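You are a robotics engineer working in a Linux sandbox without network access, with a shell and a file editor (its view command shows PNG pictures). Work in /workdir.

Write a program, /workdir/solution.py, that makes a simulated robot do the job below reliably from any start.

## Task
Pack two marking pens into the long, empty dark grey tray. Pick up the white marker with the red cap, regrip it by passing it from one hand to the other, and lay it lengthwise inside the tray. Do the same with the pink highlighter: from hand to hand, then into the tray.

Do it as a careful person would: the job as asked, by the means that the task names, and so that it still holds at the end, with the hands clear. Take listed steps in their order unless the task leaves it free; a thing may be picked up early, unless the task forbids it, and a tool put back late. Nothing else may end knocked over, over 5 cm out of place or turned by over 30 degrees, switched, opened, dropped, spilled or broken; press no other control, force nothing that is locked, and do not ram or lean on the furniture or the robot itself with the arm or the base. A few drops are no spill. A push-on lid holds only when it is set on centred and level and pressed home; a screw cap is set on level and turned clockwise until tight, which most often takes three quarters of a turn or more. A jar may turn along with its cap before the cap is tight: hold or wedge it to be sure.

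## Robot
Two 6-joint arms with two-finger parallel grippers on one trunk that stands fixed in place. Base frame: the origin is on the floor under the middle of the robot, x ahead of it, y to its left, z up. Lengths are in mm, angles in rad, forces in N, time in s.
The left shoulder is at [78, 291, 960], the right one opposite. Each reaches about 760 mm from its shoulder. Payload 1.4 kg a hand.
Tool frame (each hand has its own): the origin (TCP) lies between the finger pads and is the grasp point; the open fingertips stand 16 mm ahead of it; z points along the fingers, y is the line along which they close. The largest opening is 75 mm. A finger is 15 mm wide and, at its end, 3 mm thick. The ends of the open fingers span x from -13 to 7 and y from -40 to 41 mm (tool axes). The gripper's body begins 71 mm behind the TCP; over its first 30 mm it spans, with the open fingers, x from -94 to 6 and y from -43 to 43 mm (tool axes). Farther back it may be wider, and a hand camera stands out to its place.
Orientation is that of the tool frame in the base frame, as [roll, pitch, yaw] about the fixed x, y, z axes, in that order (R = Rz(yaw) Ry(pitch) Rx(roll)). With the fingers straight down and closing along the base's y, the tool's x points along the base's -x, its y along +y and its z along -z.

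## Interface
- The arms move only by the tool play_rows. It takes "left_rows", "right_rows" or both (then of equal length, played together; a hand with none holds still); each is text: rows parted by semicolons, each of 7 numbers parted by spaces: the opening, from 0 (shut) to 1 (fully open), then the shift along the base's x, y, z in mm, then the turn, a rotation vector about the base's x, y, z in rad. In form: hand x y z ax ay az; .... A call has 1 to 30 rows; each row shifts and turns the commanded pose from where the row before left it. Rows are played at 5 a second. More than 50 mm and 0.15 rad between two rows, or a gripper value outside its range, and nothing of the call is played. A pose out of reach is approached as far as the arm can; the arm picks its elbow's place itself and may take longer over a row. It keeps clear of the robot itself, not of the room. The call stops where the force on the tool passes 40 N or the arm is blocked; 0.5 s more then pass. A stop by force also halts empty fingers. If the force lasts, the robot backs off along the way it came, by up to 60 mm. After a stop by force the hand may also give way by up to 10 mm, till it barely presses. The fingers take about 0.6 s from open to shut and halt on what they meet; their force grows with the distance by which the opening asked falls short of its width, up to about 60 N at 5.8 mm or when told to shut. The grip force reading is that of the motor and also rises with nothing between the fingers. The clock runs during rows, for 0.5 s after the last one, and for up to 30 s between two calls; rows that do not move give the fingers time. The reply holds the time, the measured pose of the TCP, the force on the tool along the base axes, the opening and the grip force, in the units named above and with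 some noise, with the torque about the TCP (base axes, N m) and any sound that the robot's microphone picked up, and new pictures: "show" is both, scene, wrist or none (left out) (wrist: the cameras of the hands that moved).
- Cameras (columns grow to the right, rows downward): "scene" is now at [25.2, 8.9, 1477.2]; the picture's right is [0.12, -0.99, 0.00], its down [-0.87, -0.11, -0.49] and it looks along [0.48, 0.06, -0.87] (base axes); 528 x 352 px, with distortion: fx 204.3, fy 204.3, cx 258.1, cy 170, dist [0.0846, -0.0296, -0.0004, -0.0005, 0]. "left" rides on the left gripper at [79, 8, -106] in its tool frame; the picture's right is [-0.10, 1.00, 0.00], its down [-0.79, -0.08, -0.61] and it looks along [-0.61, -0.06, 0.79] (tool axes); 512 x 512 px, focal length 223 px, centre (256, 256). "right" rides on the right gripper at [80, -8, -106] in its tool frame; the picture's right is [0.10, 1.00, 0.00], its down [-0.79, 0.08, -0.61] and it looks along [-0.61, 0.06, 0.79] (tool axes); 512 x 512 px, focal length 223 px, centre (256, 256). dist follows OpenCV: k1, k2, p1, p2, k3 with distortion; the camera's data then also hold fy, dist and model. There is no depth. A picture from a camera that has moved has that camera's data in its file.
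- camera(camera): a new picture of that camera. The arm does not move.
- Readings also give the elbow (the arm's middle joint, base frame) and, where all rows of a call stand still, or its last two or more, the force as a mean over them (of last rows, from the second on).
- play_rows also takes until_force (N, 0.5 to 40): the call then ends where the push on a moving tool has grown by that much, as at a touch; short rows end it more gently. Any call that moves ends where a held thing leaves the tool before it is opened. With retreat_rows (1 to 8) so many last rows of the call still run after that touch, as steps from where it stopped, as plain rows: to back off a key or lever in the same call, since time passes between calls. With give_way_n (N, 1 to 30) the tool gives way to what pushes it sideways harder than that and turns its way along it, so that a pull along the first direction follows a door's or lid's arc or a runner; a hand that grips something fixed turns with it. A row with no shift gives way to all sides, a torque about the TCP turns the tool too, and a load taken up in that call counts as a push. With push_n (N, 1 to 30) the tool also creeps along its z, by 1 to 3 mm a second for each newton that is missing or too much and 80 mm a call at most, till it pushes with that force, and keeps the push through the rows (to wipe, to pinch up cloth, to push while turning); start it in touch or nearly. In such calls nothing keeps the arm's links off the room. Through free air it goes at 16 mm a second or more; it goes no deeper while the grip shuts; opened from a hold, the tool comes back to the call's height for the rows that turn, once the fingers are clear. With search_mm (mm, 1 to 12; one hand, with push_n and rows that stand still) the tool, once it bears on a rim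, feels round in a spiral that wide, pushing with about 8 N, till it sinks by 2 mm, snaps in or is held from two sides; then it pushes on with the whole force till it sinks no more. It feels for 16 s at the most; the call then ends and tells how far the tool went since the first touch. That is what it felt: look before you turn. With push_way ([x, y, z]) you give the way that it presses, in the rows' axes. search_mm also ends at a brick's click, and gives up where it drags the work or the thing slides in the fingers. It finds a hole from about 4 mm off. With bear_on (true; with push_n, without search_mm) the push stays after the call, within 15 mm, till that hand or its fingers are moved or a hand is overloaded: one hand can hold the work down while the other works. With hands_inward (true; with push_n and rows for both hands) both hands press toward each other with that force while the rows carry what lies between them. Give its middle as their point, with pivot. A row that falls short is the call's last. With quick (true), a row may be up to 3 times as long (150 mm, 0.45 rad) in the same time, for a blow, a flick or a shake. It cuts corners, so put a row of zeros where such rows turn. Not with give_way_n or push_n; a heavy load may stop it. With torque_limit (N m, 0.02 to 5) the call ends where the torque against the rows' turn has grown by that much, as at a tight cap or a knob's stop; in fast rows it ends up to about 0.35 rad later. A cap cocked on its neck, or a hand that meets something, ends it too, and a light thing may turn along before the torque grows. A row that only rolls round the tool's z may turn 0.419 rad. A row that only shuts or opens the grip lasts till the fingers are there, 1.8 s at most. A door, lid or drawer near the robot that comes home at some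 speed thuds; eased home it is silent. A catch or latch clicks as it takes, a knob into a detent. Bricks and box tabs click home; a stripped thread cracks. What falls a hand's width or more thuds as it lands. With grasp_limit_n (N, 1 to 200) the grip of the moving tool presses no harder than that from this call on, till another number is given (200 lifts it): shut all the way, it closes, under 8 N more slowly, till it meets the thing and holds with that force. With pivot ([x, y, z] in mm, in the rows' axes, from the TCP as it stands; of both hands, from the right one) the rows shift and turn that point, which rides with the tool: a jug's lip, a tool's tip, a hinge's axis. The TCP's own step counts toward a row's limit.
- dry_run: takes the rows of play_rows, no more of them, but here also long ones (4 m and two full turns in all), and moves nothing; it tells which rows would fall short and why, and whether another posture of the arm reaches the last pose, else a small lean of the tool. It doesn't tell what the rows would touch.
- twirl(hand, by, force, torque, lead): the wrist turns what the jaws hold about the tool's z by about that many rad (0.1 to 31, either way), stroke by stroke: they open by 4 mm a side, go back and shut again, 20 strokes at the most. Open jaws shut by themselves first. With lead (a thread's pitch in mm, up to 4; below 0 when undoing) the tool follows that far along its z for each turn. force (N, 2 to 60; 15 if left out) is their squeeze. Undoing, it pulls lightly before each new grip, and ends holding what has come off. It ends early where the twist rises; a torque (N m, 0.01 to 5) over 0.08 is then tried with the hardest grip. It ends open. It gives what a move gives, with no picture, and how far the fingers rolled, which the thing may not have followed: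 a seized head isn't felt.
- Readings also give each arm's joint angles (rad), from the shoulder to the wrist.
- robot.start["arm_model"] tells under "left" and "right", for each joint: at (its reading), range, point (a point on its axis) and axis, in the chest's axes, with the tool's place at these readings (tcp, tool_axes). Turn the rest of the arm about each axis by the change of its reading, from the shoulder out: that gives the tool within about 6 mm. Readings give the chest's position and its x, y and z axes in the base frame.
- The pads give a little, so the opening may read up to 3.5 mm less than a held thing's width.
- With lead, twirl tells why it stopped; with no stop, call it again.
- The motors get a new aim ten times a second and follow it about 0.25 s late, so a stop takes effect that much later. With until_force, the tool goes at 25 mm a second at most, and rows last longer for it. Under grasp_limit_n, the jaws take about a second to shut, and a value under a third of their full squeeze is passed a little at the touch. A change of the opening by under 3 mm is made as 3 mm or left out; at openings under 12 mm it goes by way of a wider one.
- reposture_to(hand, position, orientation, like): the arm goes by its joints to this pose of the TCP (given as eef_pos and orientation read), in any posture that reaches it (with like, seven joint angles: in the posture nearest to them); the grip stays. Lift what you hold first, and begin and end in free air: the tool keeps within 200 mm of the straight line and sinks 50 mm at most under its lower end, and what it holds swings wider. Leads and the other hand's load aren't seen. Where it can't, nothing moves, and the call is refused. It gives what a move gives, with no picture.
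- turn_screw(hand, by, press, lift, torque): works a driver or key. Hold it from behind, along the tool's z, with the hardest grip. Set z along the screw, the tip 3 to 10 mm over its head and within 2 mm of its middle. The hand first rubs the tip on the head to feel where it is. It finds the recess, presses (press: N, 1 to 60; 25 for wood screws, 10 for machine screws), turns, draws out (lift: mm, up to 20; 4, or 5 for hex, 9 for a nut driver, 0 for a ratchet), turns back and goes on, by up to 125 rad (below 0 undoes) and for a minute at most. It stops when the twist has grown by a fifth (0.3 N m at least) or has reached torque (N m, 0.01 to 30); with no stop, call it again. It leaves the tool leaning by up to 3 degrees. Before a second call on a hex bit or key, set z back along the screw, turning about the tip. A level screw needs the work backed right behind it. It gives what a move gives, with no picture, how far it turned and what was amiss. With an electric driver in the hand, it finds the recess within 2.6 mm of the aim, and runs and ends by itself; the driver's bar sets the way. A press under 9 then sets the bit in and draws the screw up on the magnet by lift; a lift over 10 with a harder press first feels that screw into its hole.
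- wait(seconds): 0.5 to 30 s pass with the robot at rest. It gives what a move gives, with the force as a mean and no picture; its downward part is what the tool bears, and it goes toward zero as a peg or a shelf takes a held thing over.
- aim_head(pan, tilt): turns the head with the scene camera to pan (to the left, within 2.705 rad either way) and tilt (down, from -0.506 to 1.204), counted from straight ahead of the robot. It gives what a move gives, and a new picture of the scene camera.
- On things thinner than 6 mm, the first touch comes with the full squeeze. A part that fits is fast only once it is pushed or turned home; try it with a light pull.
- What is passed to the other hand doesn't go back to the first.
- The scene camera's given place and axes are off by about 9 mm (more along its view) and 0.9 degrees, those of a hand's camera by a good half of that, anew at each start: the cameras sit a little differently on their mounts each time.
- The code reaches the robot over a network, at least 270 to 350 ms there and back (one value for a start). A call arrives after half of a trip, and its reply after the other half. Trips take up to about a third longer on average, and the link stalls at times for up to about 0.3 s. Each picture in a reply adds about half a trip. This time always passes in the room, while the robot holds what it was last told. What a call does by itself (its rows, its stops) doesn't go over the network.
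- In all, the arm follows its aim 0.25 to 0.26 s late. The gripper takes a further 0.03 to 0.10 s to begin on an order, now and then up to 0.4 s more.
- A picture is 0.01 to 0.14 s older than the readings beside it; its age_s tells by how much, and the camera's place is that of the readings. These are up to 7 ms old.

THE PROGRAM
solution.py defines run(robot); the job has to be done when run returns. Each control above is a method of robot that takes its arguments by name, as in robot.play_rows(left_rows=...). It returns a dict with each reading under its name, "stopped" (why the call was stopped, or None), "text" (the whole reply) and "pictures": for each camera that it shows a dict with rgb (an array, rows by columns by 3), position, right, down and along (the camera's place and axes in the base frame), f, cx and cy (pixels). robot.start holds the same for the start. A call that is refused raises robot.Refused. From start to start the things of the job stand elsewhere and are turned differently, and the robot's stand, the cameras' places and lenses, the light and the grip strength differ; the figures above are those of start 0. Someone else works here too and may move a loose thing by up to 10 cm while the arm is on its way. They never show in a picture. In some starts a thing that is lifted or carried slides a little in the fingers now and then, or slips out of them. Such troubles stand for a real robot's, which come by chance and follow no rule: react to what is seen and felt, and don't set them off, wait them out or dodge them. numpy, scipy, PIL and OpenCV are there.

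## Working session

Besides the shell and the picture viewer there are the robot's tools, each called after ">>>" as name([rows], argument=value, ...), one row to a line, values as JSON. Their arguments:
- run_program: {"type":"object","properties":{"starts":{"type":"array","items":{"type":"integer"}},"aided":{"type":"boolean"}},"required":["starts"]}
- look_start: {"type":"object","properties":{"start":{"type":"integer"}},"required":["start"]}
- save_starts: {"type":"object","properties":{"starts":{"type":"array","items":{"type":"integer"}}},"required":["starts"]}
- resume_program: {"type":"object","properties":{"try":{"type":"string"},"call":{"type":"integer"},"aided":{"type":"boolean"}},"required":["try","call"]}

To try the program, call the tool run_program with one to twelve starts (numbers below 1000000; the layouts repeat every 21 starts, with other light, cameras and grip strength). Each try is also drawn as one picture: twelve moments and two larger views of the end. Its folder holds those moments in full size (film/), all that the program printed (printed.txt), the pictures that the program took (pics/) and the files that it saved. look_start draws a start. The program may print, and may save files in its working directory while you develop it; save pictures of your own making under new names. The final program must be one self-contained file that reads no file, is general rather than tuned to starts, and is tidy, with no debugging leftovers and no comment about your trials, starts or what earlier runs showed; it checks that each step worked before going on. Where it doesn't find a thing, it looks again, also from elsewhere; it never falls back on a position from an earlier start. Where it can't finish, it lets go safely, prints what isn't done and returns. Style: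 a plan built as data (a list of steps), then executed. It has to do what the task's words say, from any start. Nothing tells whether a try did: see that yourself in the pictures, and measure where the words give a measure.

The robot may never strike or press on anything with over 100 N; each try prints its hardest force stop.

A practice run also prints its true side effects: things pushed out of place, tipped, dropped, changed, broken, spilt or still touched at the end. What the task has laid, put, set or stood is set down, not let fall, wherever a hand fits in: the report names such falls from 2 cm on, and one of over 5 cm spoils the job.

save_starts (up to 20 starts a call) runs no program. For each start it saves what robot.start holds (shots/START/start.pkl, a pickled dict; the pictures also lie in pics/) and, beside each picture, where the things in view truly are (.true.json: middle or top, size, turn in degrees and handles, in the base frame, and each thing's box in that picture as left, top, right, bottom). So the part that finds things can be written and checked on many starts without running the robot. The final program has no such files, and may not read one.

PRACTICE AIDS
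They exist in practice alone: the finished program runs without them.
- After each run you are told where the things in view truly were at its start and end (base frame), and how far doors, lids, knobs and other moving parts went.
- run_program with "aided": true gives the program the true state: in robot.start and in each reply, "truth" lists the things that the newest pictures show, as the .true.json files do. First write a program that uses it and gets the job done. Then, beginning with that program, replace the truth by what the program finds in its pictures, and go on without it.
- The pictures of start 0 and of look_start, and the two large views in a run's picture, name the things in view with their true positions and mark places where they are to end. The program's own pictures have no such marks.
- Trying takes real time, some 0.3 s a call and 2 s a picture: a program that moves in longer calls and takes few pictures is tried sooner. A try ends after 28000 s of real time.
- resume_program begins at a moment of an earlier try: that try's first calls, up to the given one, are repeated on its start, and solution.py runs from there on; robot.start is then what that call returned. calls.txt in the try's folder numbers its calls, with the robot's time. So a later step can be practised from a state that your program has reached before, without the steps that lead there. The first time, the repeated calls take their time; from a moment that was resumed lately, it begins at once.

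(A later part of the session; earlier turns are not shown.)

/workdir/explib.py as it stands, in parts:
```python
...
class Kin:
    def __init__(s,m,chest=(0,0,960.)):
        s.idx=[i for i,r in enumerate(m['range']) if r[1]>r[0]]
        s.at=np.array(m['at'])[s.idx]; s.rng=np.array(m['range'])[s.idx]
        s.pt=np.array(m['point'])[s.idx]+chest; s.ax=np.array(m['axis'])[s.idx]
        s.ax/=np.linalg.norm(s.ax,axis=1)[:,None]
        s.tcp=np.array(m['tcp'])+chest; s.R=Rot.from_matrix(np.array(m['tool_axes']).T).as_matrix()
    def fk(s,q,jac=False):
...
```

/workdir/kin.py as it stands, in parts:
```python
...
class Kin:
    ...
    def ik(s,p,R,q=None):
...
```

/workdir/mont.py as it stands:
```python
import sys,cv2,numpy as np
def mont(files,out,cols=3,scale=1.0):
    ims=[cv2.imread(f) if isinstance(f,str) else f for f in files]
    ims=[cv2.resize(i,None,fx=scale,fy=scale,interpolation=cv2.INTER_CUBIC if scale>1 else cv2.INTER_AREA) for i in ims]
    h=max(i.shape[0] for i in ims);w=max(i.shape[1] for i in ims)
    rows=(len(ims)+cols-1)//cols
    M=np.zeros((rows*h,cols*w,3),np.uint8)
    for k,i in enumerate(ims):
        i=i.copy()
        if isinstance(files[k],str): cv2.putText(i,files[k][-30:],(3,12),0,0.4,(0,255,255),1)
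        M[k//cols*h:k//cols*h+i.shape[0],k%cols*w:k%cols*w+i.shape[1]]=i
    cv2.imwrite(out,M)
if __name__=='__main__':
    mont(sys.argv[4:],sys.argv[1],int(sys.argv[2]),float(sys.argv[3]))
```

View /workdir/v/a.png

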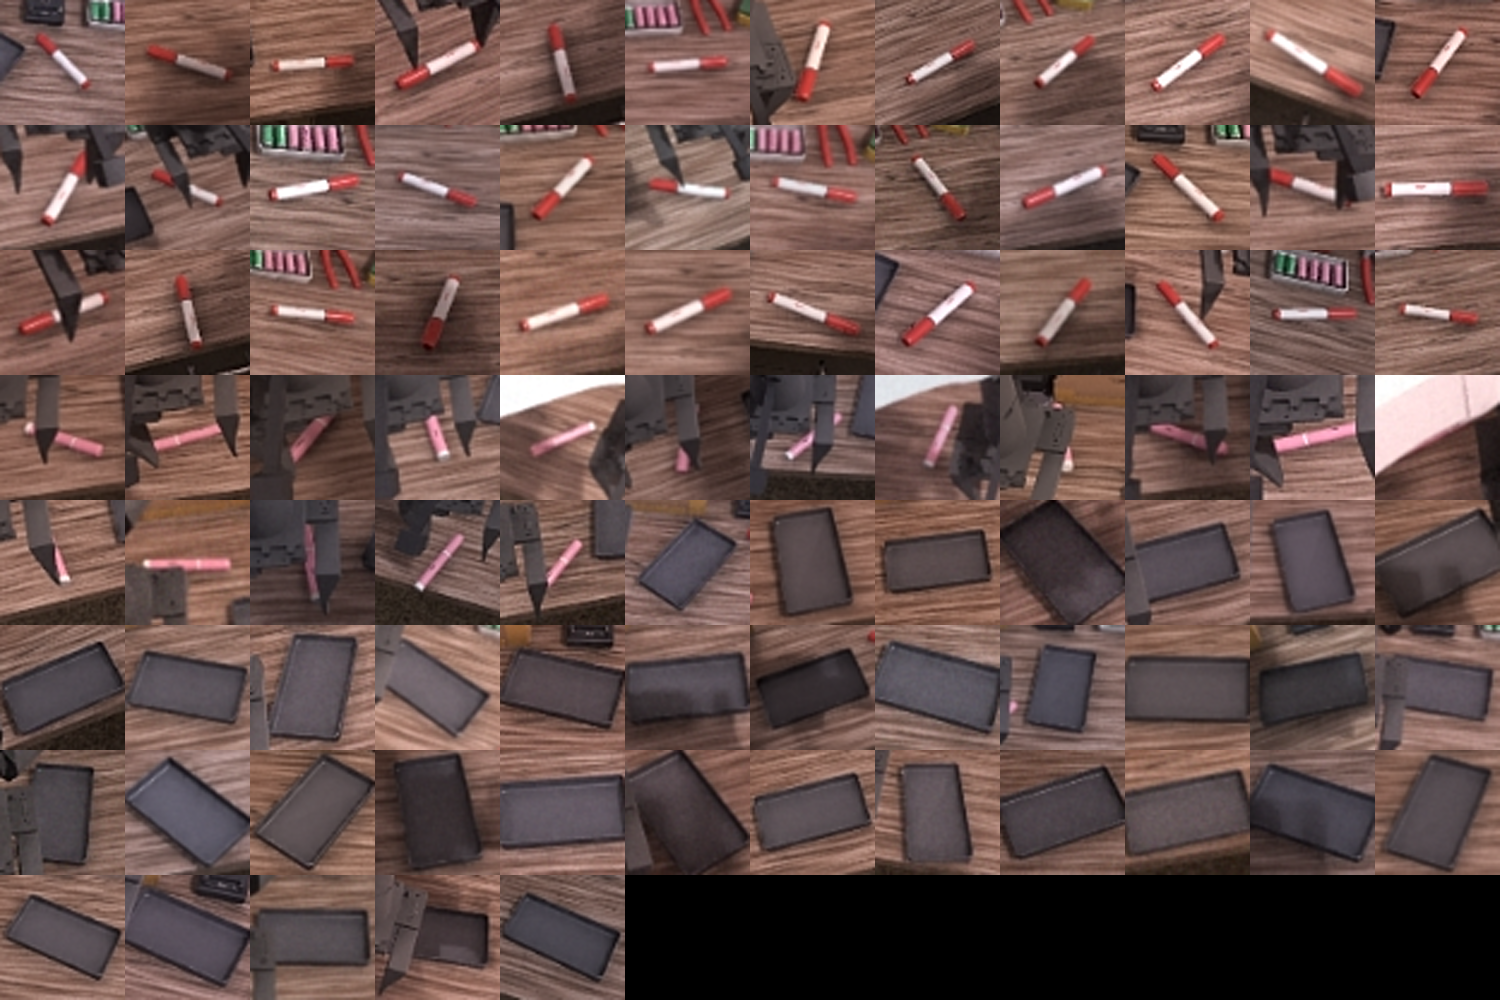

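View /workdir/v/b.png

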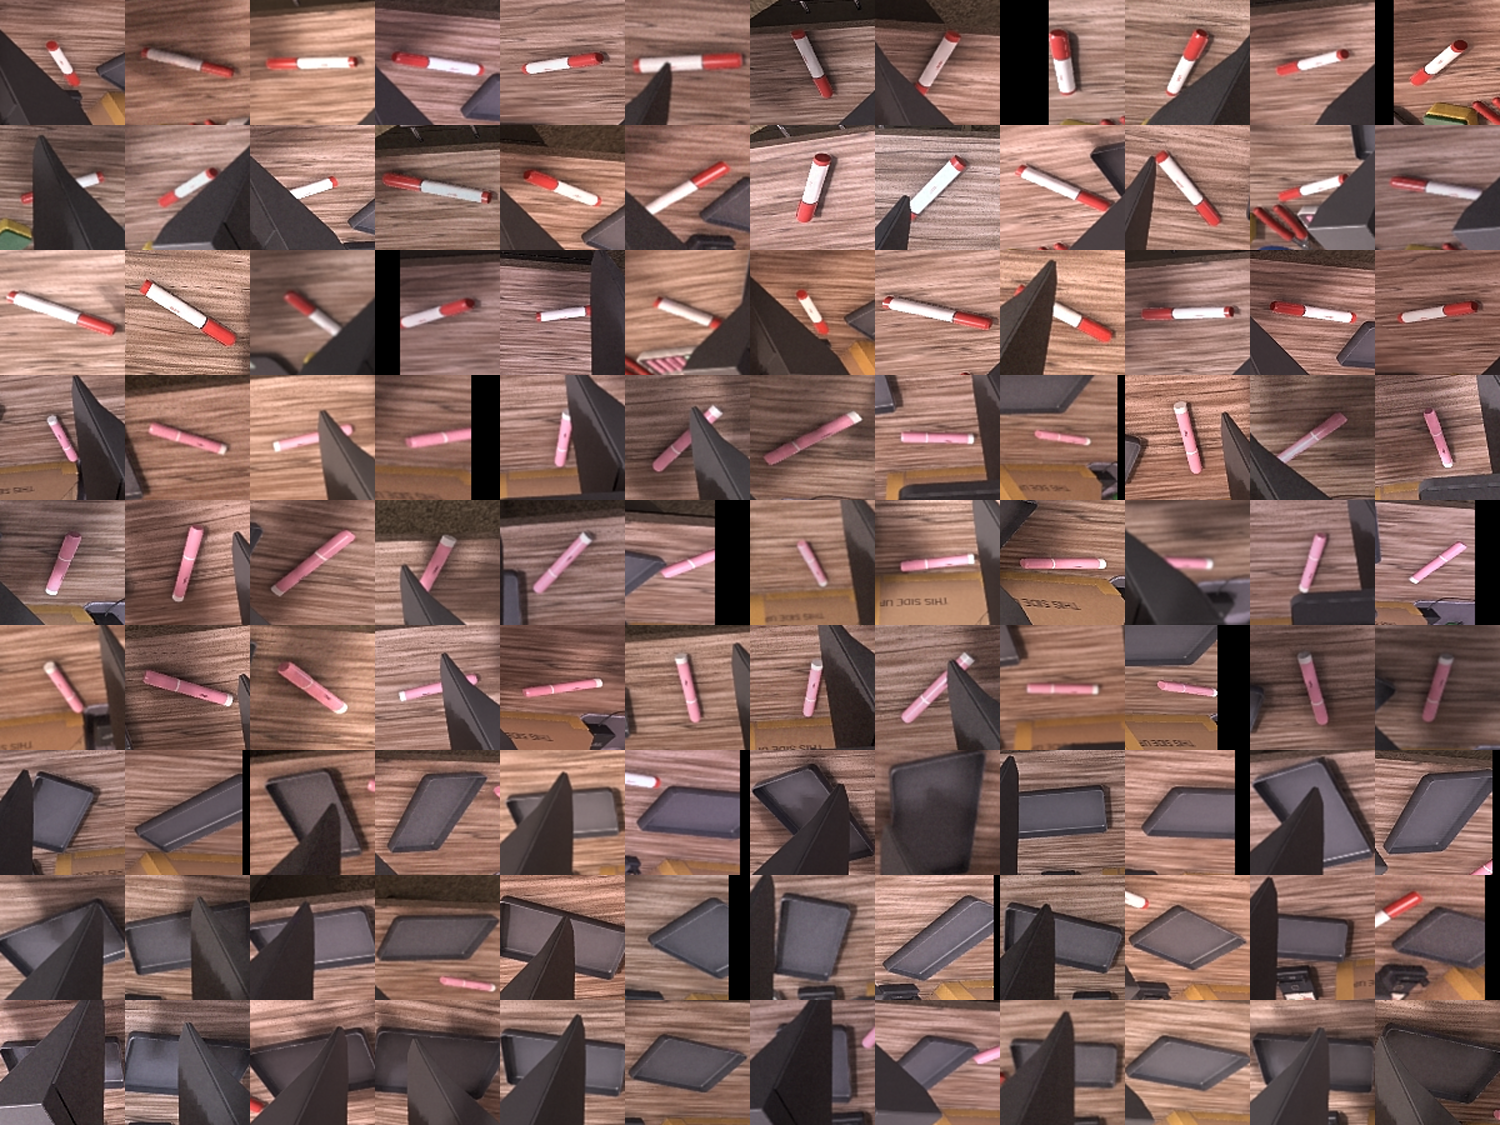

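```bash
cd /workdir; cat > t5.py <<'E'
import json,pickle,numpy as np,cv2
from mont import mont
def feat(rgb):
    L=np.log(cv2.GaussianBlur(rgb.astype(np.float32),(0,0),0.7)+8)
    return np.dstack([L[...,0]-L[...,1],L[...,2]-L[...,1],L[...,1]])
def proj(c,P):
    q=(P-c['position'])@np.c_[c['right'],c['down'],c['along']];x=q[...,:2]/q[...,2:]
    if 'dist' in c:
        r=(x**2).sum(-1,keepdims=True);x=x*(1+c['dist'][0]*r+c['dist'][1]*r*r)
    return x*c['f']+[c['cx']-.5,c['cy']-.5]
ims=[]
L=pickle.load(open('runs/003_start1/log.pkl','rb'))
pics=[L[6][1]['pictures']['scene']]+[pickle.load(open(f'shots/{s}/start.pkl','rb'))['pictures']['scene'] for s in [3,10,14,24,28]]
for c in pics:
    X,Y=np.meshgrid(np.arange(800,340,-3.),np.arange(560,-560,-3.),indexing='ij')
    uv=proj(c,np.dstack([X,Y,X*0+759])).astype(np.float32)
    top=cv2.remap(c['rgb'],uv,None,cv2.INTER_LINEAR);F=cv2.remap(feat(c['rgb']),uv,None,cv2.INTER_LINEAR)
    m=np.median(F[(X>430)&(X<600)&(Y<50)&(Y>-400)],0);print(m);F-=m
    ims+=[top[...,::-1]]+[cv2.applyColorMap(np.clip(128+F[...,k]*g,0,255).astype(np.uint8),cv2.COLORMAP_JET) for k,g in [(0,320),(1,320),(2,128)]]
mont(ims,'v/a.png',4,1.1)
E
python3 t5.py
```

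```text
[ 0.3224211 -0.1357423  4.436053 ]
[ 0.30170035 -0.0787684   4.2958317 ]
[ 0.25382832 -0.10908706  4.8789353 ]
[ 0.22055657 -0.07014744  4.680892  ]
[ 0.2769447  -0.04548959  4.3387556 ]
[ 0.2879539  -0.13426466  4.6971946 ]
```

View /workdir/v/a.png

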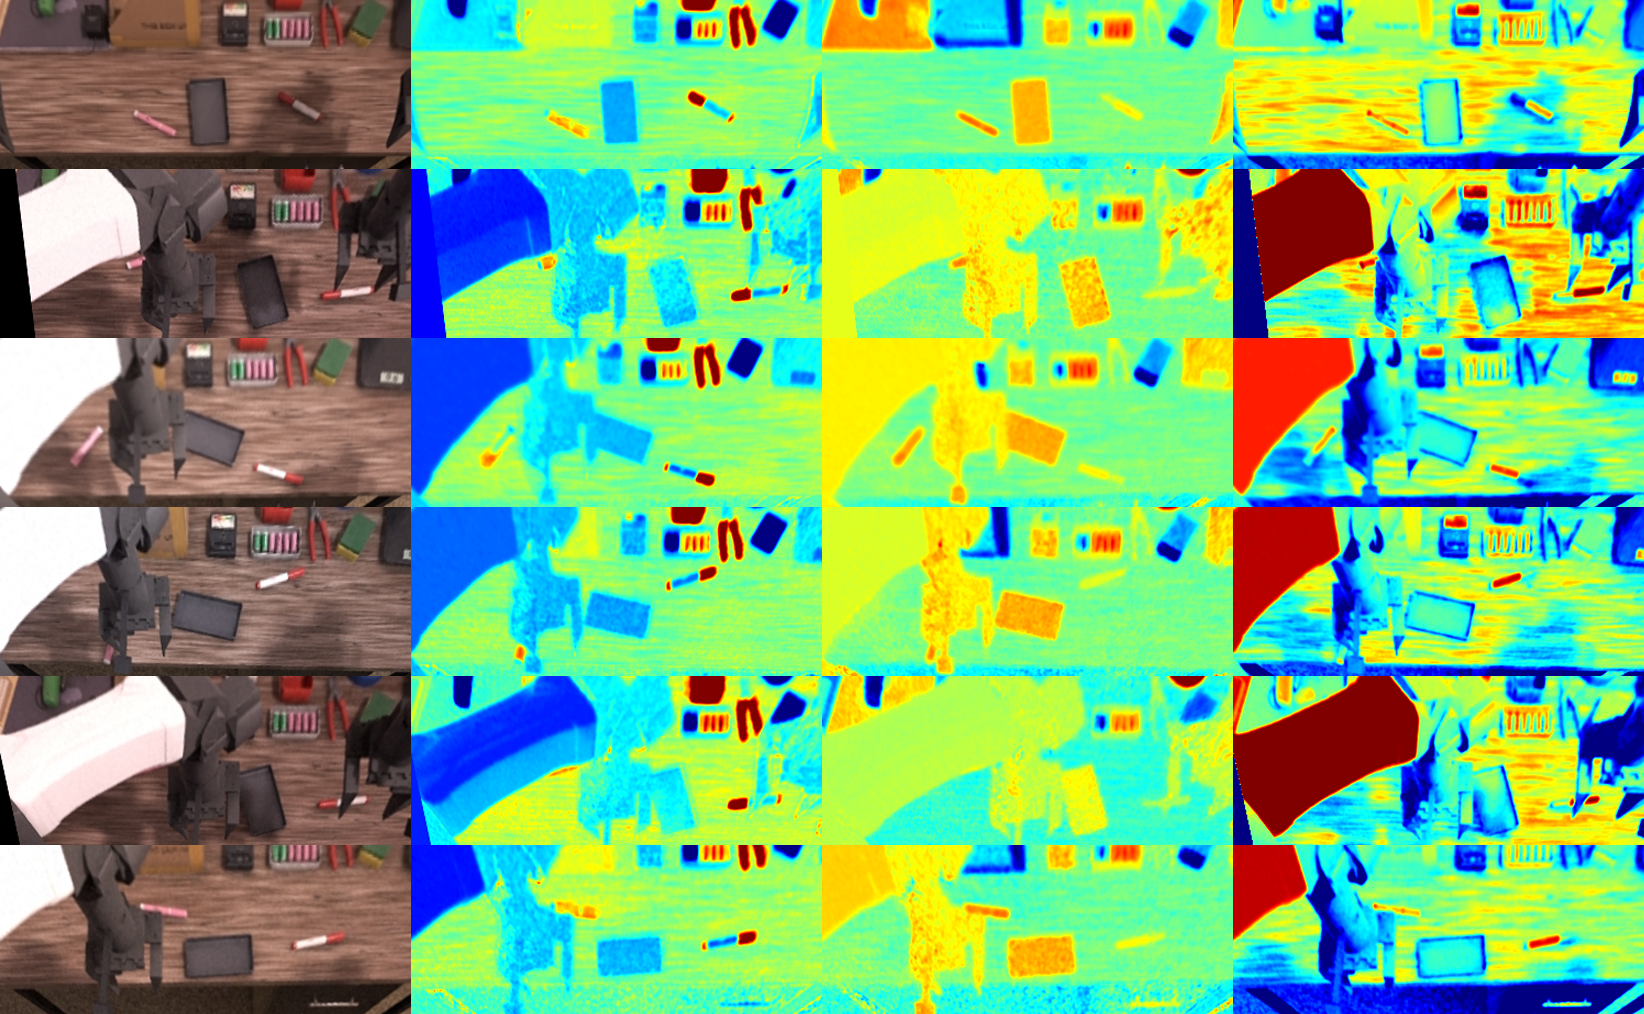

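```bash
cd /workdir; cat > t6.py <<'E'
from kin import *
import re
L=pickle.load(open('runs/003_start1/log.pkl','rb'))
K={h:Kin(L[0][1]['arm_model'][h]) for h in ['left','right']}
prev={h:K[h].at for h in K}
for line in open('runs/003_start1/printed.txt'):
    m=re.match(r'(\d+) (\w+) ([lr]) t \S+ \[(.*?)\] off \[(.*?)\] \[(.*?)\]',line)
    if not m or m[2] in('cam','g'): continue
    h='left' if m[3]=='l' else 'right';r=L[int(m[1])][1]
    p=np.array(r[h+'_eef_pos']);R=Rot.from_euler('xyz',r[h+'_orientation']).as_matrix()
    pc=p-np.array(m[5].split(),float);Rc=Rot.from_rotvec(-np.radians(np.array(m[6].split(),float))).as_matrix()@R
    q=K[h].ik(p,R)[0];qc=K[h].ik(pc,Rc,q)[0]
    print(m[1],m[2],h[0],'moved',((q-prev[h])*1000).round(0),'lead',((qc-q)*1000).round(0),r.get(h+'_mean force'));prev[h]=q
E
python3 t6.py
```

```text
5 side l moved [-929.  -50.  293. -241.   -0. -919.] lead [  2.   8.   1. -10.  -5.  -4.] None
5 side r moved [ 180.   67.   87. -157.   -5.  181.] lead [-2.  2. 11. -7. -8. -0.] None
6 head l moved [ 0.  0. -0.  0. -0.  0.] lead [  2.   7.   1. -10.  -5.  -4.] None
6 head r moved [-0.  0.  0. -0. -0. -0.] lead [-2.  2. 11. -6. -8. -0.] None
7 above r moved [ 638.  689. -747.   56.  -13. -416.] lead [ 5.  7. -0.  2.  4. -4.] None
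8 above r moved [  -1.  148.  -34. -108.    1.   -5.] lead [-2.  5.  6. -8.  3. -7.] None
9 above r moved [ -3.  28.  54. -92.   1.  -5.] lead [ 1. 12.  7. -6.  3. -2.] None
10 down r moved [  0.   7.   9. -16.   0.   0.] lead [ 1. 13.  6. -7.  3. -2.] [-1.2, -0.15, 1.85]
11 down r moved [  0.   9.   3. -12.   0.   0.] lead [ 1. 10.  8. -5.  3. -3.] [-1.62, -0.44, 1.7]
12 down r moved [ 1.  6.  3. -7. -1.  0.] lead [-0. 10.  9. -9.  3. -2.] [0.02, 0.15, 1.64]
13 down r moved [ -0.   2.  10. -14.   1.  -0.] lead [-0. 13.  2. -3.  3. -2.] [0.87, 0.27, 1.42]
14 down r moved [ 0.  7.  1. -3. -0.  0.] lead [-0. 10.  4. -8.  3. -3.] [-2.75, -0.46, 1.61]
15 down r moved [ 0. 11. -4. -3.  0.  0.] lead [ -1.   5.  11. -12.   3.  -3.] [-4.23, -0.95, 1.01]
16 down r moved [ -0.   1.   3. -12.  -0.  -0.] lead [-0.  8. 11. -7.  3. -3.] [-1.01, -0.06, 1.45]
17 down r moved [ 1.  4. -1. -5.  1.  1.] lead [ -2.   9.  14. -10.   2.  -4.] [-1.48, -0.35, 2.82]
18 down r moved [ 0.  1. -1. -0.  0.  0.] lead [ -2.  14.  17. -18.   2.  -4.] [-3.41, -0.9, 3.47]
19 down r moved [-1. -1.  1. -3. -0. -0.] lead [ -1.  19.  19. -22.   2.  -4.] [1.6, 0.81, 4.36]
20 down r moved [ 1.  0.  1. -2. -0. -1.] lead [ -2.  25.  19. -28.   2.  -2.] [-1.84, -0.41, 5.17]
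21 down r moved [-1.  1. -3.  3.  2.  0.] lead [ -2.  18.  20. -23.   1.  -3.] [-0.68, 0.08, 4.11]
22 down r moved [ 0. -1.  1.  0.  0.  0.] lead [ -2.  14.  16. -16.   1.  -3.] [1.43, 0.36, 3.14]
23 down r moved [-2. -1.  0.  2. -1. -2.] lead [ -0.  10.  14. -11.   1.  -1.] [-5.44, -0.91, 2.43]
24 down r moved [ 2. -1.  1.  0.  0.  1.] lead [-2.  6. 10. -3.  1. -2.] [-1.3, -0.39, 1.07]
25 down r moved [ 0. -1.  2. -0.  0.  0.] lead [-2.  2.  6.  4.  1. -2.] [-0.01, -0.11, 0.55]
26 down r moved [-1. -2.  0.  9.  1.  1.] lead [-2. -1.  2.  3. -0. -4.] [-5.01, -1.29, -0.06]
27 up r moved [  1. -13. -40.  86.  -0.  -0.] lead [ -3. -30.   2.   1.  -0.  -3.] [-0.7, -0.15, -2.78]
28 touch r moved [ -1.  13.  33. -83.  -1.   1.] lead [ -2.  34.  25. -50.   1.  -4.] None
29 still r moved [ 1.  0. -1.  0.  0.  1.] lead [ -3.  33.  26. -50.   1.  -5.] [-0.49, -0.03, -0.35]
30 back r moved [-0. -2.  4.  1.  1. -0.] lead [  1.  11. -28.  24.   0.  -1.] [-1.64, -0.25, -0.71]
31 close r moved [ 1.  3. -0. -3.  1.  1.] lead [  0.   8. -27.  28.  -1.  -2.] [4.84, 0.7, -0.91]
32 lift r moved [ -1. -59. -90. 154.  -1.  -1.] lead [ -2. -17.  -6.  26.   1.  -4.] None
33 pres r moved [ 124.  -70.  336. -726. -890. 1427.] lead [ -0. -26.  30. -11. -30.  -5.] None
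33 pres l moved [ 409.  375. -287.  -52. -994.  379.] lead [  1.  11.   9. -24. -11.   8.] None
34 near l moved [ 187.    3.  202. -510.    7.  349.] lead [  3.  14.  11. -11.   4.   1.] None
35 near r moved [-0. -2. 10. -1. -4. -0.] lead [ -0. -24.  19.  -9. -25.  -4.] None
35 near l moved [ 114.   54.   61. -261.   37.  182.] lead [ -0.  18.   4. -11.   2.   1.] None
```

```bash
mkdir -p /workdir/src; cd /workdir; cat > src/a_geom.py <<'E'
"""Pack the marker and the highlighter into the tray, each passed from hand to hand.

Lengths are in mm and angles in rad. A pose is a 4 x 4 matrix; the x axis of a thing's pose
runs along its length. The head camera finds the things, and the hand cameras, each
calibrated on its own fingers, guide the last centimetres of every move.
"""
from dataclasses import dataclass
from itertools import product

import cv2
import numpy as np
from scipy.spatial.transform import Rotation

HANDS = ("left", "right")
SIDE = {"left": 1.0, "right": -1.0}
OTHER = {"left": "right", "right": "left"}
UP = np.array([0.0, 0.0, 1.0])


# ---------------------------------------------------------------- geometry

def unit(v):
    v = np.asarray(v, float)
    return v / np.maximum(np.linalg.norm(v, axis=-1, keepdims=True), 1e-9)


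def pose(position=(0, 0, 0), axes=np.eye(3)):
    position, axes = np.asarray(position, float), np.asarray(axes, float)
    result = np.zeros(np.broadcast_shapes(position.shape[:-1], axes.shape[:-2]) + (4, 4))
    result[..., :3, :3], result[..., :3, 3], result[..., 3, 3] = axes, position, 1
    return result


def turn(vector):
    return Rotation.from_rotvec(vector).as_matrix()


def flat_pose(position, yaw):
    return pose(position, turn(np.multiply.outer(yaw, UP)))


def yaw_of(frame):
    return np.arctan2(frame[1, 0], frame[0, 0])


def shifted(frame, shift):
    """The pose moved along the base's axes."""
    return pose(shift) @ frame


def drawn_back(frame, distance):
    """The tool pose moved back along its own fingers."""
    return frame @ pose((0, 0, -distance))


def transform(frame, points):
    return np.asarray(points, float) @ np.swapaxes(frame[..., :3, :3], -1, -2) + frame[..., None, :3, 3]


def step_between(start, end):
    """Shift and rotation vector, in base axes, that lead from one pose to the other."""
    rotation = end[..., :3, :3] @ np.swapaxes(start[..., :3, :3], -1, -2)
    shift = end[..., :3, 3] - start[..., :3, 3]
    return np.concatenate([shift, Rotation.from_matrix(rotation).as_rotvec()], -1)


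def grid(*axes):
    return np.array(list(product(*axes)), float)


def ramp(value, low, high):
    return np.clip((value - low) / (high - low), 0, 1)


class Kinematics:
    """Forward and inverse kinematics of one arm, for many poses at once."""

    WEIGHT = np.array([1, 1, 1, 200, 200, 200.0])
    STRAIGHT_ELBOW = 0.3

    def __init__(self, model, chest):
        limits = np.array(model["range"], float)
        self.moving = limits[:, 1] > limits[:, 0]
        self.low, self.high = limits[self.moving].T
        self.low[2] = self.STRAIGHT_ELBOW
        self.home = np.array(model["at"])[self.moving]
        self.points = np.array(model["point"])[self.moving] + chest
        self.axes = unit(np.array(model["axis"])[self.moving])
        tool_axes = Rotation.from_matrix(np.transpose(model["tool_axes"])).as_matrix()
        self.tool = pose(np.add(model["tcp"], chest), tool_axes)

    def forward(self, joints):
        """Tool poses and Jacobians for rows of joint angles."""
        frame, axes, points = pose(np.zeros((len(joints), 3))), [], []
        for axis, point, angle in zip(self.axes, self.points, (joints - self.home).T):
            axes.append(frame[:, :3, :3] @ axis)
            points.append(frame[:, :3, :3] @ point + frame[:, :3, 3])
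            rotation = turn(np.outer(angle, axis))
            frame = frame @ pose(point - rotation @ point, rotation)
        frame = frame @ self.tool
        columns = np.concatenate([np.cross(axes, frame[:, :3, 3] - points), axes], -1)
        return frame, columns.transpose(1, 2, 0)

    def inverse(self, targets):
        """Joint angles for the poses, and their room to the joint limits (-1: out of reach)."""
        targets = np.reshape(targets, (-1, 4, 4))
        joints = np.tile(self.home, (len(targets), 1))
        for _ in range(30):
            frame, jacobian = self.forward(joints)
            error = step_between(frame, targets) * self.WEIGHT
            miss = np.linalg.norm(error, axis=1)
            if miss.max() < 0.05:
                break
            weighted = np.swapaxes(jacobian, 1, 2) * self.WEIGHT
            normal = weighted @ np.swapaxes(weighted, 1, 2) + 50 * np.eye(6)
            step = np.linalg.solve(normal, weighted @ error[..., None])[..., 0]
            step /= np.maximum(1, np.abs(step).max(1, keepdims=True) / 0.4)
            joints = np.clip(joints + step, self.low, self.high)
        room = np.minimum(joints - self.low, self.high - joints).min(1)
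        return joints, np.where(miss < 1, room, -1.0)

E
cat > t7.py <<'E'
exec(open('src/a_geom.py').read())
import pickle,json,time
from scipy.spatial import cKDTree
np.set_printoptions(precision=2,suppress=True,linewidth=200)
d=pickle.load(open('shots/0/start.pkl','rb'))
K={h:Kinematics(d['arm_model'][h],np.array([0,0,960.])) for h in HANDS}
def grip(pen,flip,along,roll,pitch,depth=9):
    z=0*roll
    F=pen@pose(axes=turn(np.outer(flip*np.pi,UP)))@pose(np.c_[along+z,z,z],turn(np.outer(np.pi+roll,[1,0,0])))
    return F@pose(np.c_[z,z,depth-5*np.abs(np.sin(pitch))],turn(np.outer(pitch,[0,1,0])))@pose((-1.5,0,-15.5))
lay=[]
for s in range(21):
    th={}
    for ss in (s,s+21):
      if ss<40:
        for c in ['scene','left','right']:
            for t in json.load(open(f'shots/{ss}/pics/000_{c}.true.json'))['things']: th[t['name']]=t
    lay.append({k:flat_pose(th[k]['centre'],np.radians(th[k]['yaw'])) for k in ['marker pen','highlighter','craft stick tray']})
if __name__=='__main__':
  G=grid([0,1],np.radians(np.arange(-40,41,5)),np.radians(np.arange(-50,31,5)))
  for s,l in enumerate(lay):
    out=[]
    for name,h,al in [('marker pen','right',-30),('highlighter','left',-28),('craft stick tray','left',30),('craft stick tray','right',28)]:
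        T=grip(l[name],G[:,0],al,G[:,1],G[:,2])
        m=np.minimum(K[h].inverse(T)[1],K[h].inverse(drawn_back(T,50))[1])
        cost=(G[:,1]/.25)**2+(G[:,2]/.6)**2+np.where(m<0.15,100,0)
        i=cost.argmin();out.append('r%4.0f p%4.0f m%.2f'%(*np.degrees(G[i,1:]),m[i]))
    print(s,' | '.join(out))
  def hand(gap):
    P=[]
    for z in np.arange(16,-61,-2.):
        xb=np.interp(z,[-60,-44,-27,-2,16],[-94,-58,-40,-20,-6]);t=np.interp(z,[-51,-7,16],[23,7,3])
        for x in np.arange(7,xb-1,-2.):
            for y in (0,t): P+=[(x,gap/2+y,z),(x,-gap/2-y,z)]
    P+=list(grid(np.arange(-94,7,5),np.arange(-50,51,5),[-60,-100]))
    P+=list(grid([70,80,100],[-22,0,22],[-95,-110,-125]))
    return np.array(P)
  A,B=hand(34),hand(50)
  for roll in [45,55,65]:
    for sep in [50,56,62]:
      row=[]
      for pa,pb in [(0,0),(-20,0),(-40,0),(0,-20),(0,-35),(-20,-20),(-40,-35),(20,0),(0,20),(-30,15)]:
        Ta=grip(np.eye(4),np.zeros(1),-sep/2,np.radians([roll]),np.radians([pa]))[0];Tb=grip(np.eye(4),np.zeros(1),sep/2,np.radians([-roll]),np.radians([pb]),11)[0]
        row.append(cKDTree(transform(Ta,A)).query(transform(Tb,B))[0].min())
      print(roll,sep,np.array(row).round(0))
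  for x in [420,460,500]:
   for y in [-180,-90,0,90,180]:
    pen=flat_pose([x,y,840],np.pi);p=np.radians([15,0,-20,-40])
    print(x,y,[ (K['right'].inverse(grip(pen,p*0,-30,p*0+r,p))[1],K['left'].inverse(grip(pen,p*0,30,p*0-r,p))[1]) for r in [-0.8,-1.0]])
E
time python3 t7.py
```

```text
0 r   0 p -25 m0.36 | r   0 p -20 m0.19 | r   0 p -15 m0.56 | r  10 p  20 m0.15
1 r   0 p   0 m0.39 | r   0 p   0 m0.58 | r   0 p  -5 m0.22 | r   0 p  -5 m0.38
2 r   0 p   0 m0.52 | r   0 p   0 m0.56 | r   0 p -10 m0.26 | r   5 p -15 m0.40
3 r   0 p   0 m0.63 | r   0 p -10 m0.36 | r  -5 p  25 m0.16 | r   0 p   0 m0.59
4 r   0 p   0 m0.51 | r   0 p   0 m0.44 | r   0 p   0 m0.15 | r   0 p -15 m0.25
5 r  -5 p   0 m0.31 | r   0 p -20 m0.43 | r   0 p  -5 m0.31 | r   0 p   0 m0.19
6 r   0 p   0 m0.35 | r   0 p   0 m0.43 | r   0 p -10 m0.42 | r   0 p   0 m0.31
7 r   0 p   0 m0.48 | r  15 p   0 m0.47 | r   0 p -10 m0.27 | r   0 p   0 m0.22
8 r   0 p   0 m0.31 | r   0 p   0 m0.31 | r   0 p   0 m0.24 | r   0 p  -5 m0.38
9 r   0 p   0 m0.44 | r   0 p -20 m0.46 | r   0 p -10 m0.27 | r  -5 p -20 m0.26
10 r   0 p   0 m0.62 | r   0 p   0 m0.29 | r   5 p  10 m0.19 | r   0 p -10 m0.24
11 r   0 p  -5 m0.29 | r   0 p -10 m0.47 | r  -5 p   0 m0.28 | r   5 p -20 m0.28
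12 r   0 p   0 m0.56 | r   5 p -15 m0.37 | r -10 p -20 m0.34 | r   0 p -10 m0.27
13 r   0 p   0 m0.35 | r   0 p   0 m0.26 | r   0 p -10 m0.35 | r   0 p   0 m0.42
14 r  10 p   0 m0.48 | r   0 p   0 m0.56 | r   0 p  10 m0.17 | r   0 p -10 m0.34
15 r   0 p   5 m0.16 | r   0 p -10 m0.45 | r   5 p -25 m0.16 | r  -5 p -15 m0.33
16 r   0 p -15 m0.21 | r   5 p -15 m0.32 | r  -5 p -10 m0.17 | r   0 p  -5 m0.22
17 r   0 p   0 m0.54 | r   0 p   0 m0.21 | r   0 p -10 m0.19 | r   0 p -10 m0.39
18 r   0 p   0 m0.38 | r   0 p   0 m0.35 | r  -5 p -15 m0.30 | r   0 p  -5 m0.31
19 r   0 p  -5 m0.41 | r   0 p   0 m0.36 | r   5 p -15 m0.35 | r   0 p   0 m0.40
20 r   0 p   0 m0.42 | r   0 p -15 m0.26 | r -10 p   5 m0.25 | r   0 p  -5 m0.27
45 50 [ 1.  0.  0. 23. 36.  6.  1. 13.  0.  0.]
45 56 [ 4.  1.  0. 28. 42. 11.  4. 15.  1.  0.]
45 62 [ 8.  1.  0. 33. 48. 16.  8. 18.  1.  0.]
55 50 [10.  2.  0. 27. 37. 15.  7. 17.  0.  0.]
55 56 [15.  5.  0. 33. 43. 20. 12. 21.  1.  0.]
55 62 [20.  9.  1. 39. 49. 26. 16. 25.  1.  0.]
65 50 [15.  9.  1. 29. 37. 21.  9. 17.  1.  0.]
65 56 [19. 13.  3. 35. 43. 26. 14. 22.  4.  1.]
65 62 [24. 18.  7. 40. 49. 32. 18. 26.  6.  4.]
420 -180 [(array([0.06, 0.65, 0.79, 0.61]), array([0.04, 0.89, 0.98, 0.9 ])), (array([-1.  ,  0.54,  0.58,  0.58]), array([0.6 , 0.86, 0.89, 0.81]))]
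420 -90 [(array([0.25, 0.76, 0.91, 0.65]), array([0.73, 0.91, 1.08, 0.86])), (array([0.25, 0.55, 0.72, 0.6 ]), array([0.56, 0.75, 0.97, 0.65]))]
420 0 [(array([0.36, 0.81, 1.05, 0.81]), array([0.69, 0.83, 0.86, 0.59])), (array([0.51, 0.62, 0.89, 0.66]), array([0.52, 0.64, 0.76, 0.51]))]
420 90 [(array([-1.  ,  0.88,  1.14,  1.04]), array([0.53, 0.76, 0.74, 0.41])), (array([0.34, 0.71, 1.03, 0.77]), array([0.53, 0.56, 0.67, 0.35]))]
420 180 [(array([-1.  ,  0.34,  1.04,  0.96]), array([0.32, 0.74, 0.76, 0.36])), (array([-1.  ,  0.71,  0.94,  0.86]), array([0.22, 0.54, 0.57, 0.33]))]
460 -180 [(array([-1.  ,  0.51,  0.79,  0.79]), array([-1.  ,  0.58,  1.02,  0.94])), (array([-1.  ,  0.48,  0.58,  0.76]), array([-1.  ,  0.82,  0.92,  0.84]))]
460 -90 [(array([-1.  ,  0.73,  0.9 ,  0.83]), array([0.31, 0.89, 1.12, 0.99])), (array([-1.  ,  0.55,  0.71,  0.75]), array([0.55, 0.72, 1.02, 0.73]))]
460 0 [(array([-1.  ,  0.8 ,  1.02,  0.97]), array([0.5 , 0.81, 1.04, 0.73])), (array([-1.  ,  0.61,  0.86,  0.76]), array([0.52, 0.63, 0.9 , 0.61]))]
460 90 [(array([-1.  ,  0.5 ,  1.14,  1.07]), array([0.36, 0.76, 0.92, 0.57])), (array([-1.  ,  0.69,  1.  ,  0.85]), array([0.36, 0.55, 0.73, 0.52]))]
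460 180 [(array([-1.  , -1.  ,  0.8 ,  0.99]), array([0.17, 0.7 , 0.79, 0.53])), (array([-1.  ,  0.17,  0.97,  0.88]), array([0.05, 0.54, 0.58, 0.5 ]))]
500 -180 [(array([-1.  ,  0.29,  0.79,  0.96]), array([-1.  , -1.  ,  0.93,  0.98])), (array([-1.  ,  0.26,  0.59,  0.8 ]), array([-1.  ,  0.51,  0.95,  0.87]))]
500 -90 [(array([-1.  ,  0.51,  0.89,  1.01]), array([-1.  ,  0.72,  1.16,  1.05])), (array([-1.  ,  0.55,  0.7 ,  0.85]), array([-1.  ,  0.7 ,  1.02,  0.81]))]
500 0 [(array([-1.  ,  0.33,  1.  ,  1.12]), array([-1.  ,  0.8 ,  1.04,  0.89])), (array([-1.  ,  0.59,  0.84,  0.86]), array([0.3 , 0.61, 0.87, 0.71]))]
500 90 [(array([-1.  , -1.  ,  0.94,  1.1 ]), array([0.1 , 0.75, 0.9 , 0.74])), (array([-1.  ,  0.24,  0.97,  0.95]), array([0.09, 0.55, 0.72, 0.69]))]
500 180 [(array([-1.  , -1.  ,  0.43,  0.96]), array([-1.  ,  0.58,  0.79,  0.7 ])), (array([-1.  , -1.  ,  0.72,  0.91]), array([-1.  ,  0.54,  0.58,  0.67]))]
real	0m14.742s
user	0m14.776s
sys	0m0.124s
```

```bash
cd /workdir; cat > t8.py <<'E'
from t7 import *
def hand(gap):
    P=[]
    for z in np.arange(16,-61,-2.):
        xb=np.interp(z,[-60,-44,-27,-2,16],[-94,-55,-39,-20,-5]);t=np.interp(z,[-51,-7,16],[23,7,3])
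        for x in np.arange(7,xb-1,-2.):
            for y in (0,t/2,t): P+=[(x,gap/2+y,z),(x,-gap/2-y,z)]
    P+=list(grid(np.arange(-94,7,5),np.arange(-50,51,5),[-60,-100]))
    P+=list(grid([70,80,100],[-22,0,22],[-95,-110,-125]))
    return np.array(P)
C,O=hand(18),hand(44)
ps=[15,5,-5,-15,-25,-35]
for roll in [55,62,70]:
    sep=58;print('roll',roll,'rows far pitch, cols near pitch',ps)
    for pa in ps:
      row=[]
      for pb in ps:
        Ta=grip(np.eye(4),np.zeros(1),-sep/2,np.radians([roll]),np.radians([pa]),11)[0];Tb=grip(np.eye(4),np.zeros(1),sep/2,np.radians([-roll]),np.radians([pb]),11)[0]
        row.append(min(cKDTree(transform(Ta,A)).query(transform(Tb,B))[0].min() for A,B in [(C,O),(O,C)]))
      print(pa,np.array(row).round(0),'lowest',transform(Ta,O)[:,2].min().round(0))
E
python3 t8.py
```

```text
roll 55 rows far pitch, cols near pitch [15, 5, -5, -15, -25, -35]
15 [ 1. 10. 19. 29. 38. 45.] lowest -27.0
5 [ 0.  9. 19. 29. 37. 44.] lowest -27.0
-5 [ 1.  7. 17. 27. 36. 42.] lowest -27.0
-15 [ 1.  4. 14. 23. 31. 35.] lowest -27.0
-25 [ 0.  1. 10. 17. 23. 27.] lowest -27.0
-35 [ 0.  1.  4. 10. 16. 18.] lowest -27.0
roll 62 rows far pitch, cols near pitch [15, 5, -5, -15, -25, -35]
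15 [ 1.  9. 18. 29. 37. 44.] lowest -28.0
5 [ 1.  8. 18. 28. 37. 44.] lowest -28.0
-5 [ 1.  8. 18. 28. 37. 43.] lowest -27.0
-15 [ 1.  8. 17. 26. 33. 36.] lowest -28.0
-25 [ 0.  6. 14. 22. 26. 28.] lowest -28.0
-35 [ 0.  4. 10. 15. 18. 19.] lowest -28.0
roll 70 rows far pitch, cols near pitch [15, 5, -5, -15, -25, -35]
15 [ 2. 10. 20. 29. 38. 44.] lowest -34.0
5 [ 1. 10. 19. 29. 37. 44.] lowest -28.0
-5 [ 1.  9. 19. 29. 37. 43.] lowest -27.0
-15 [ 0.  9. 19. 29. 36. 37.] lowest -27.0
-25 [ 1.  9. 18. 26. 29. 30.] lowest -27.0
-35 [ 1.  8. 15. 19. 20. 22.] lowest -29.0
```

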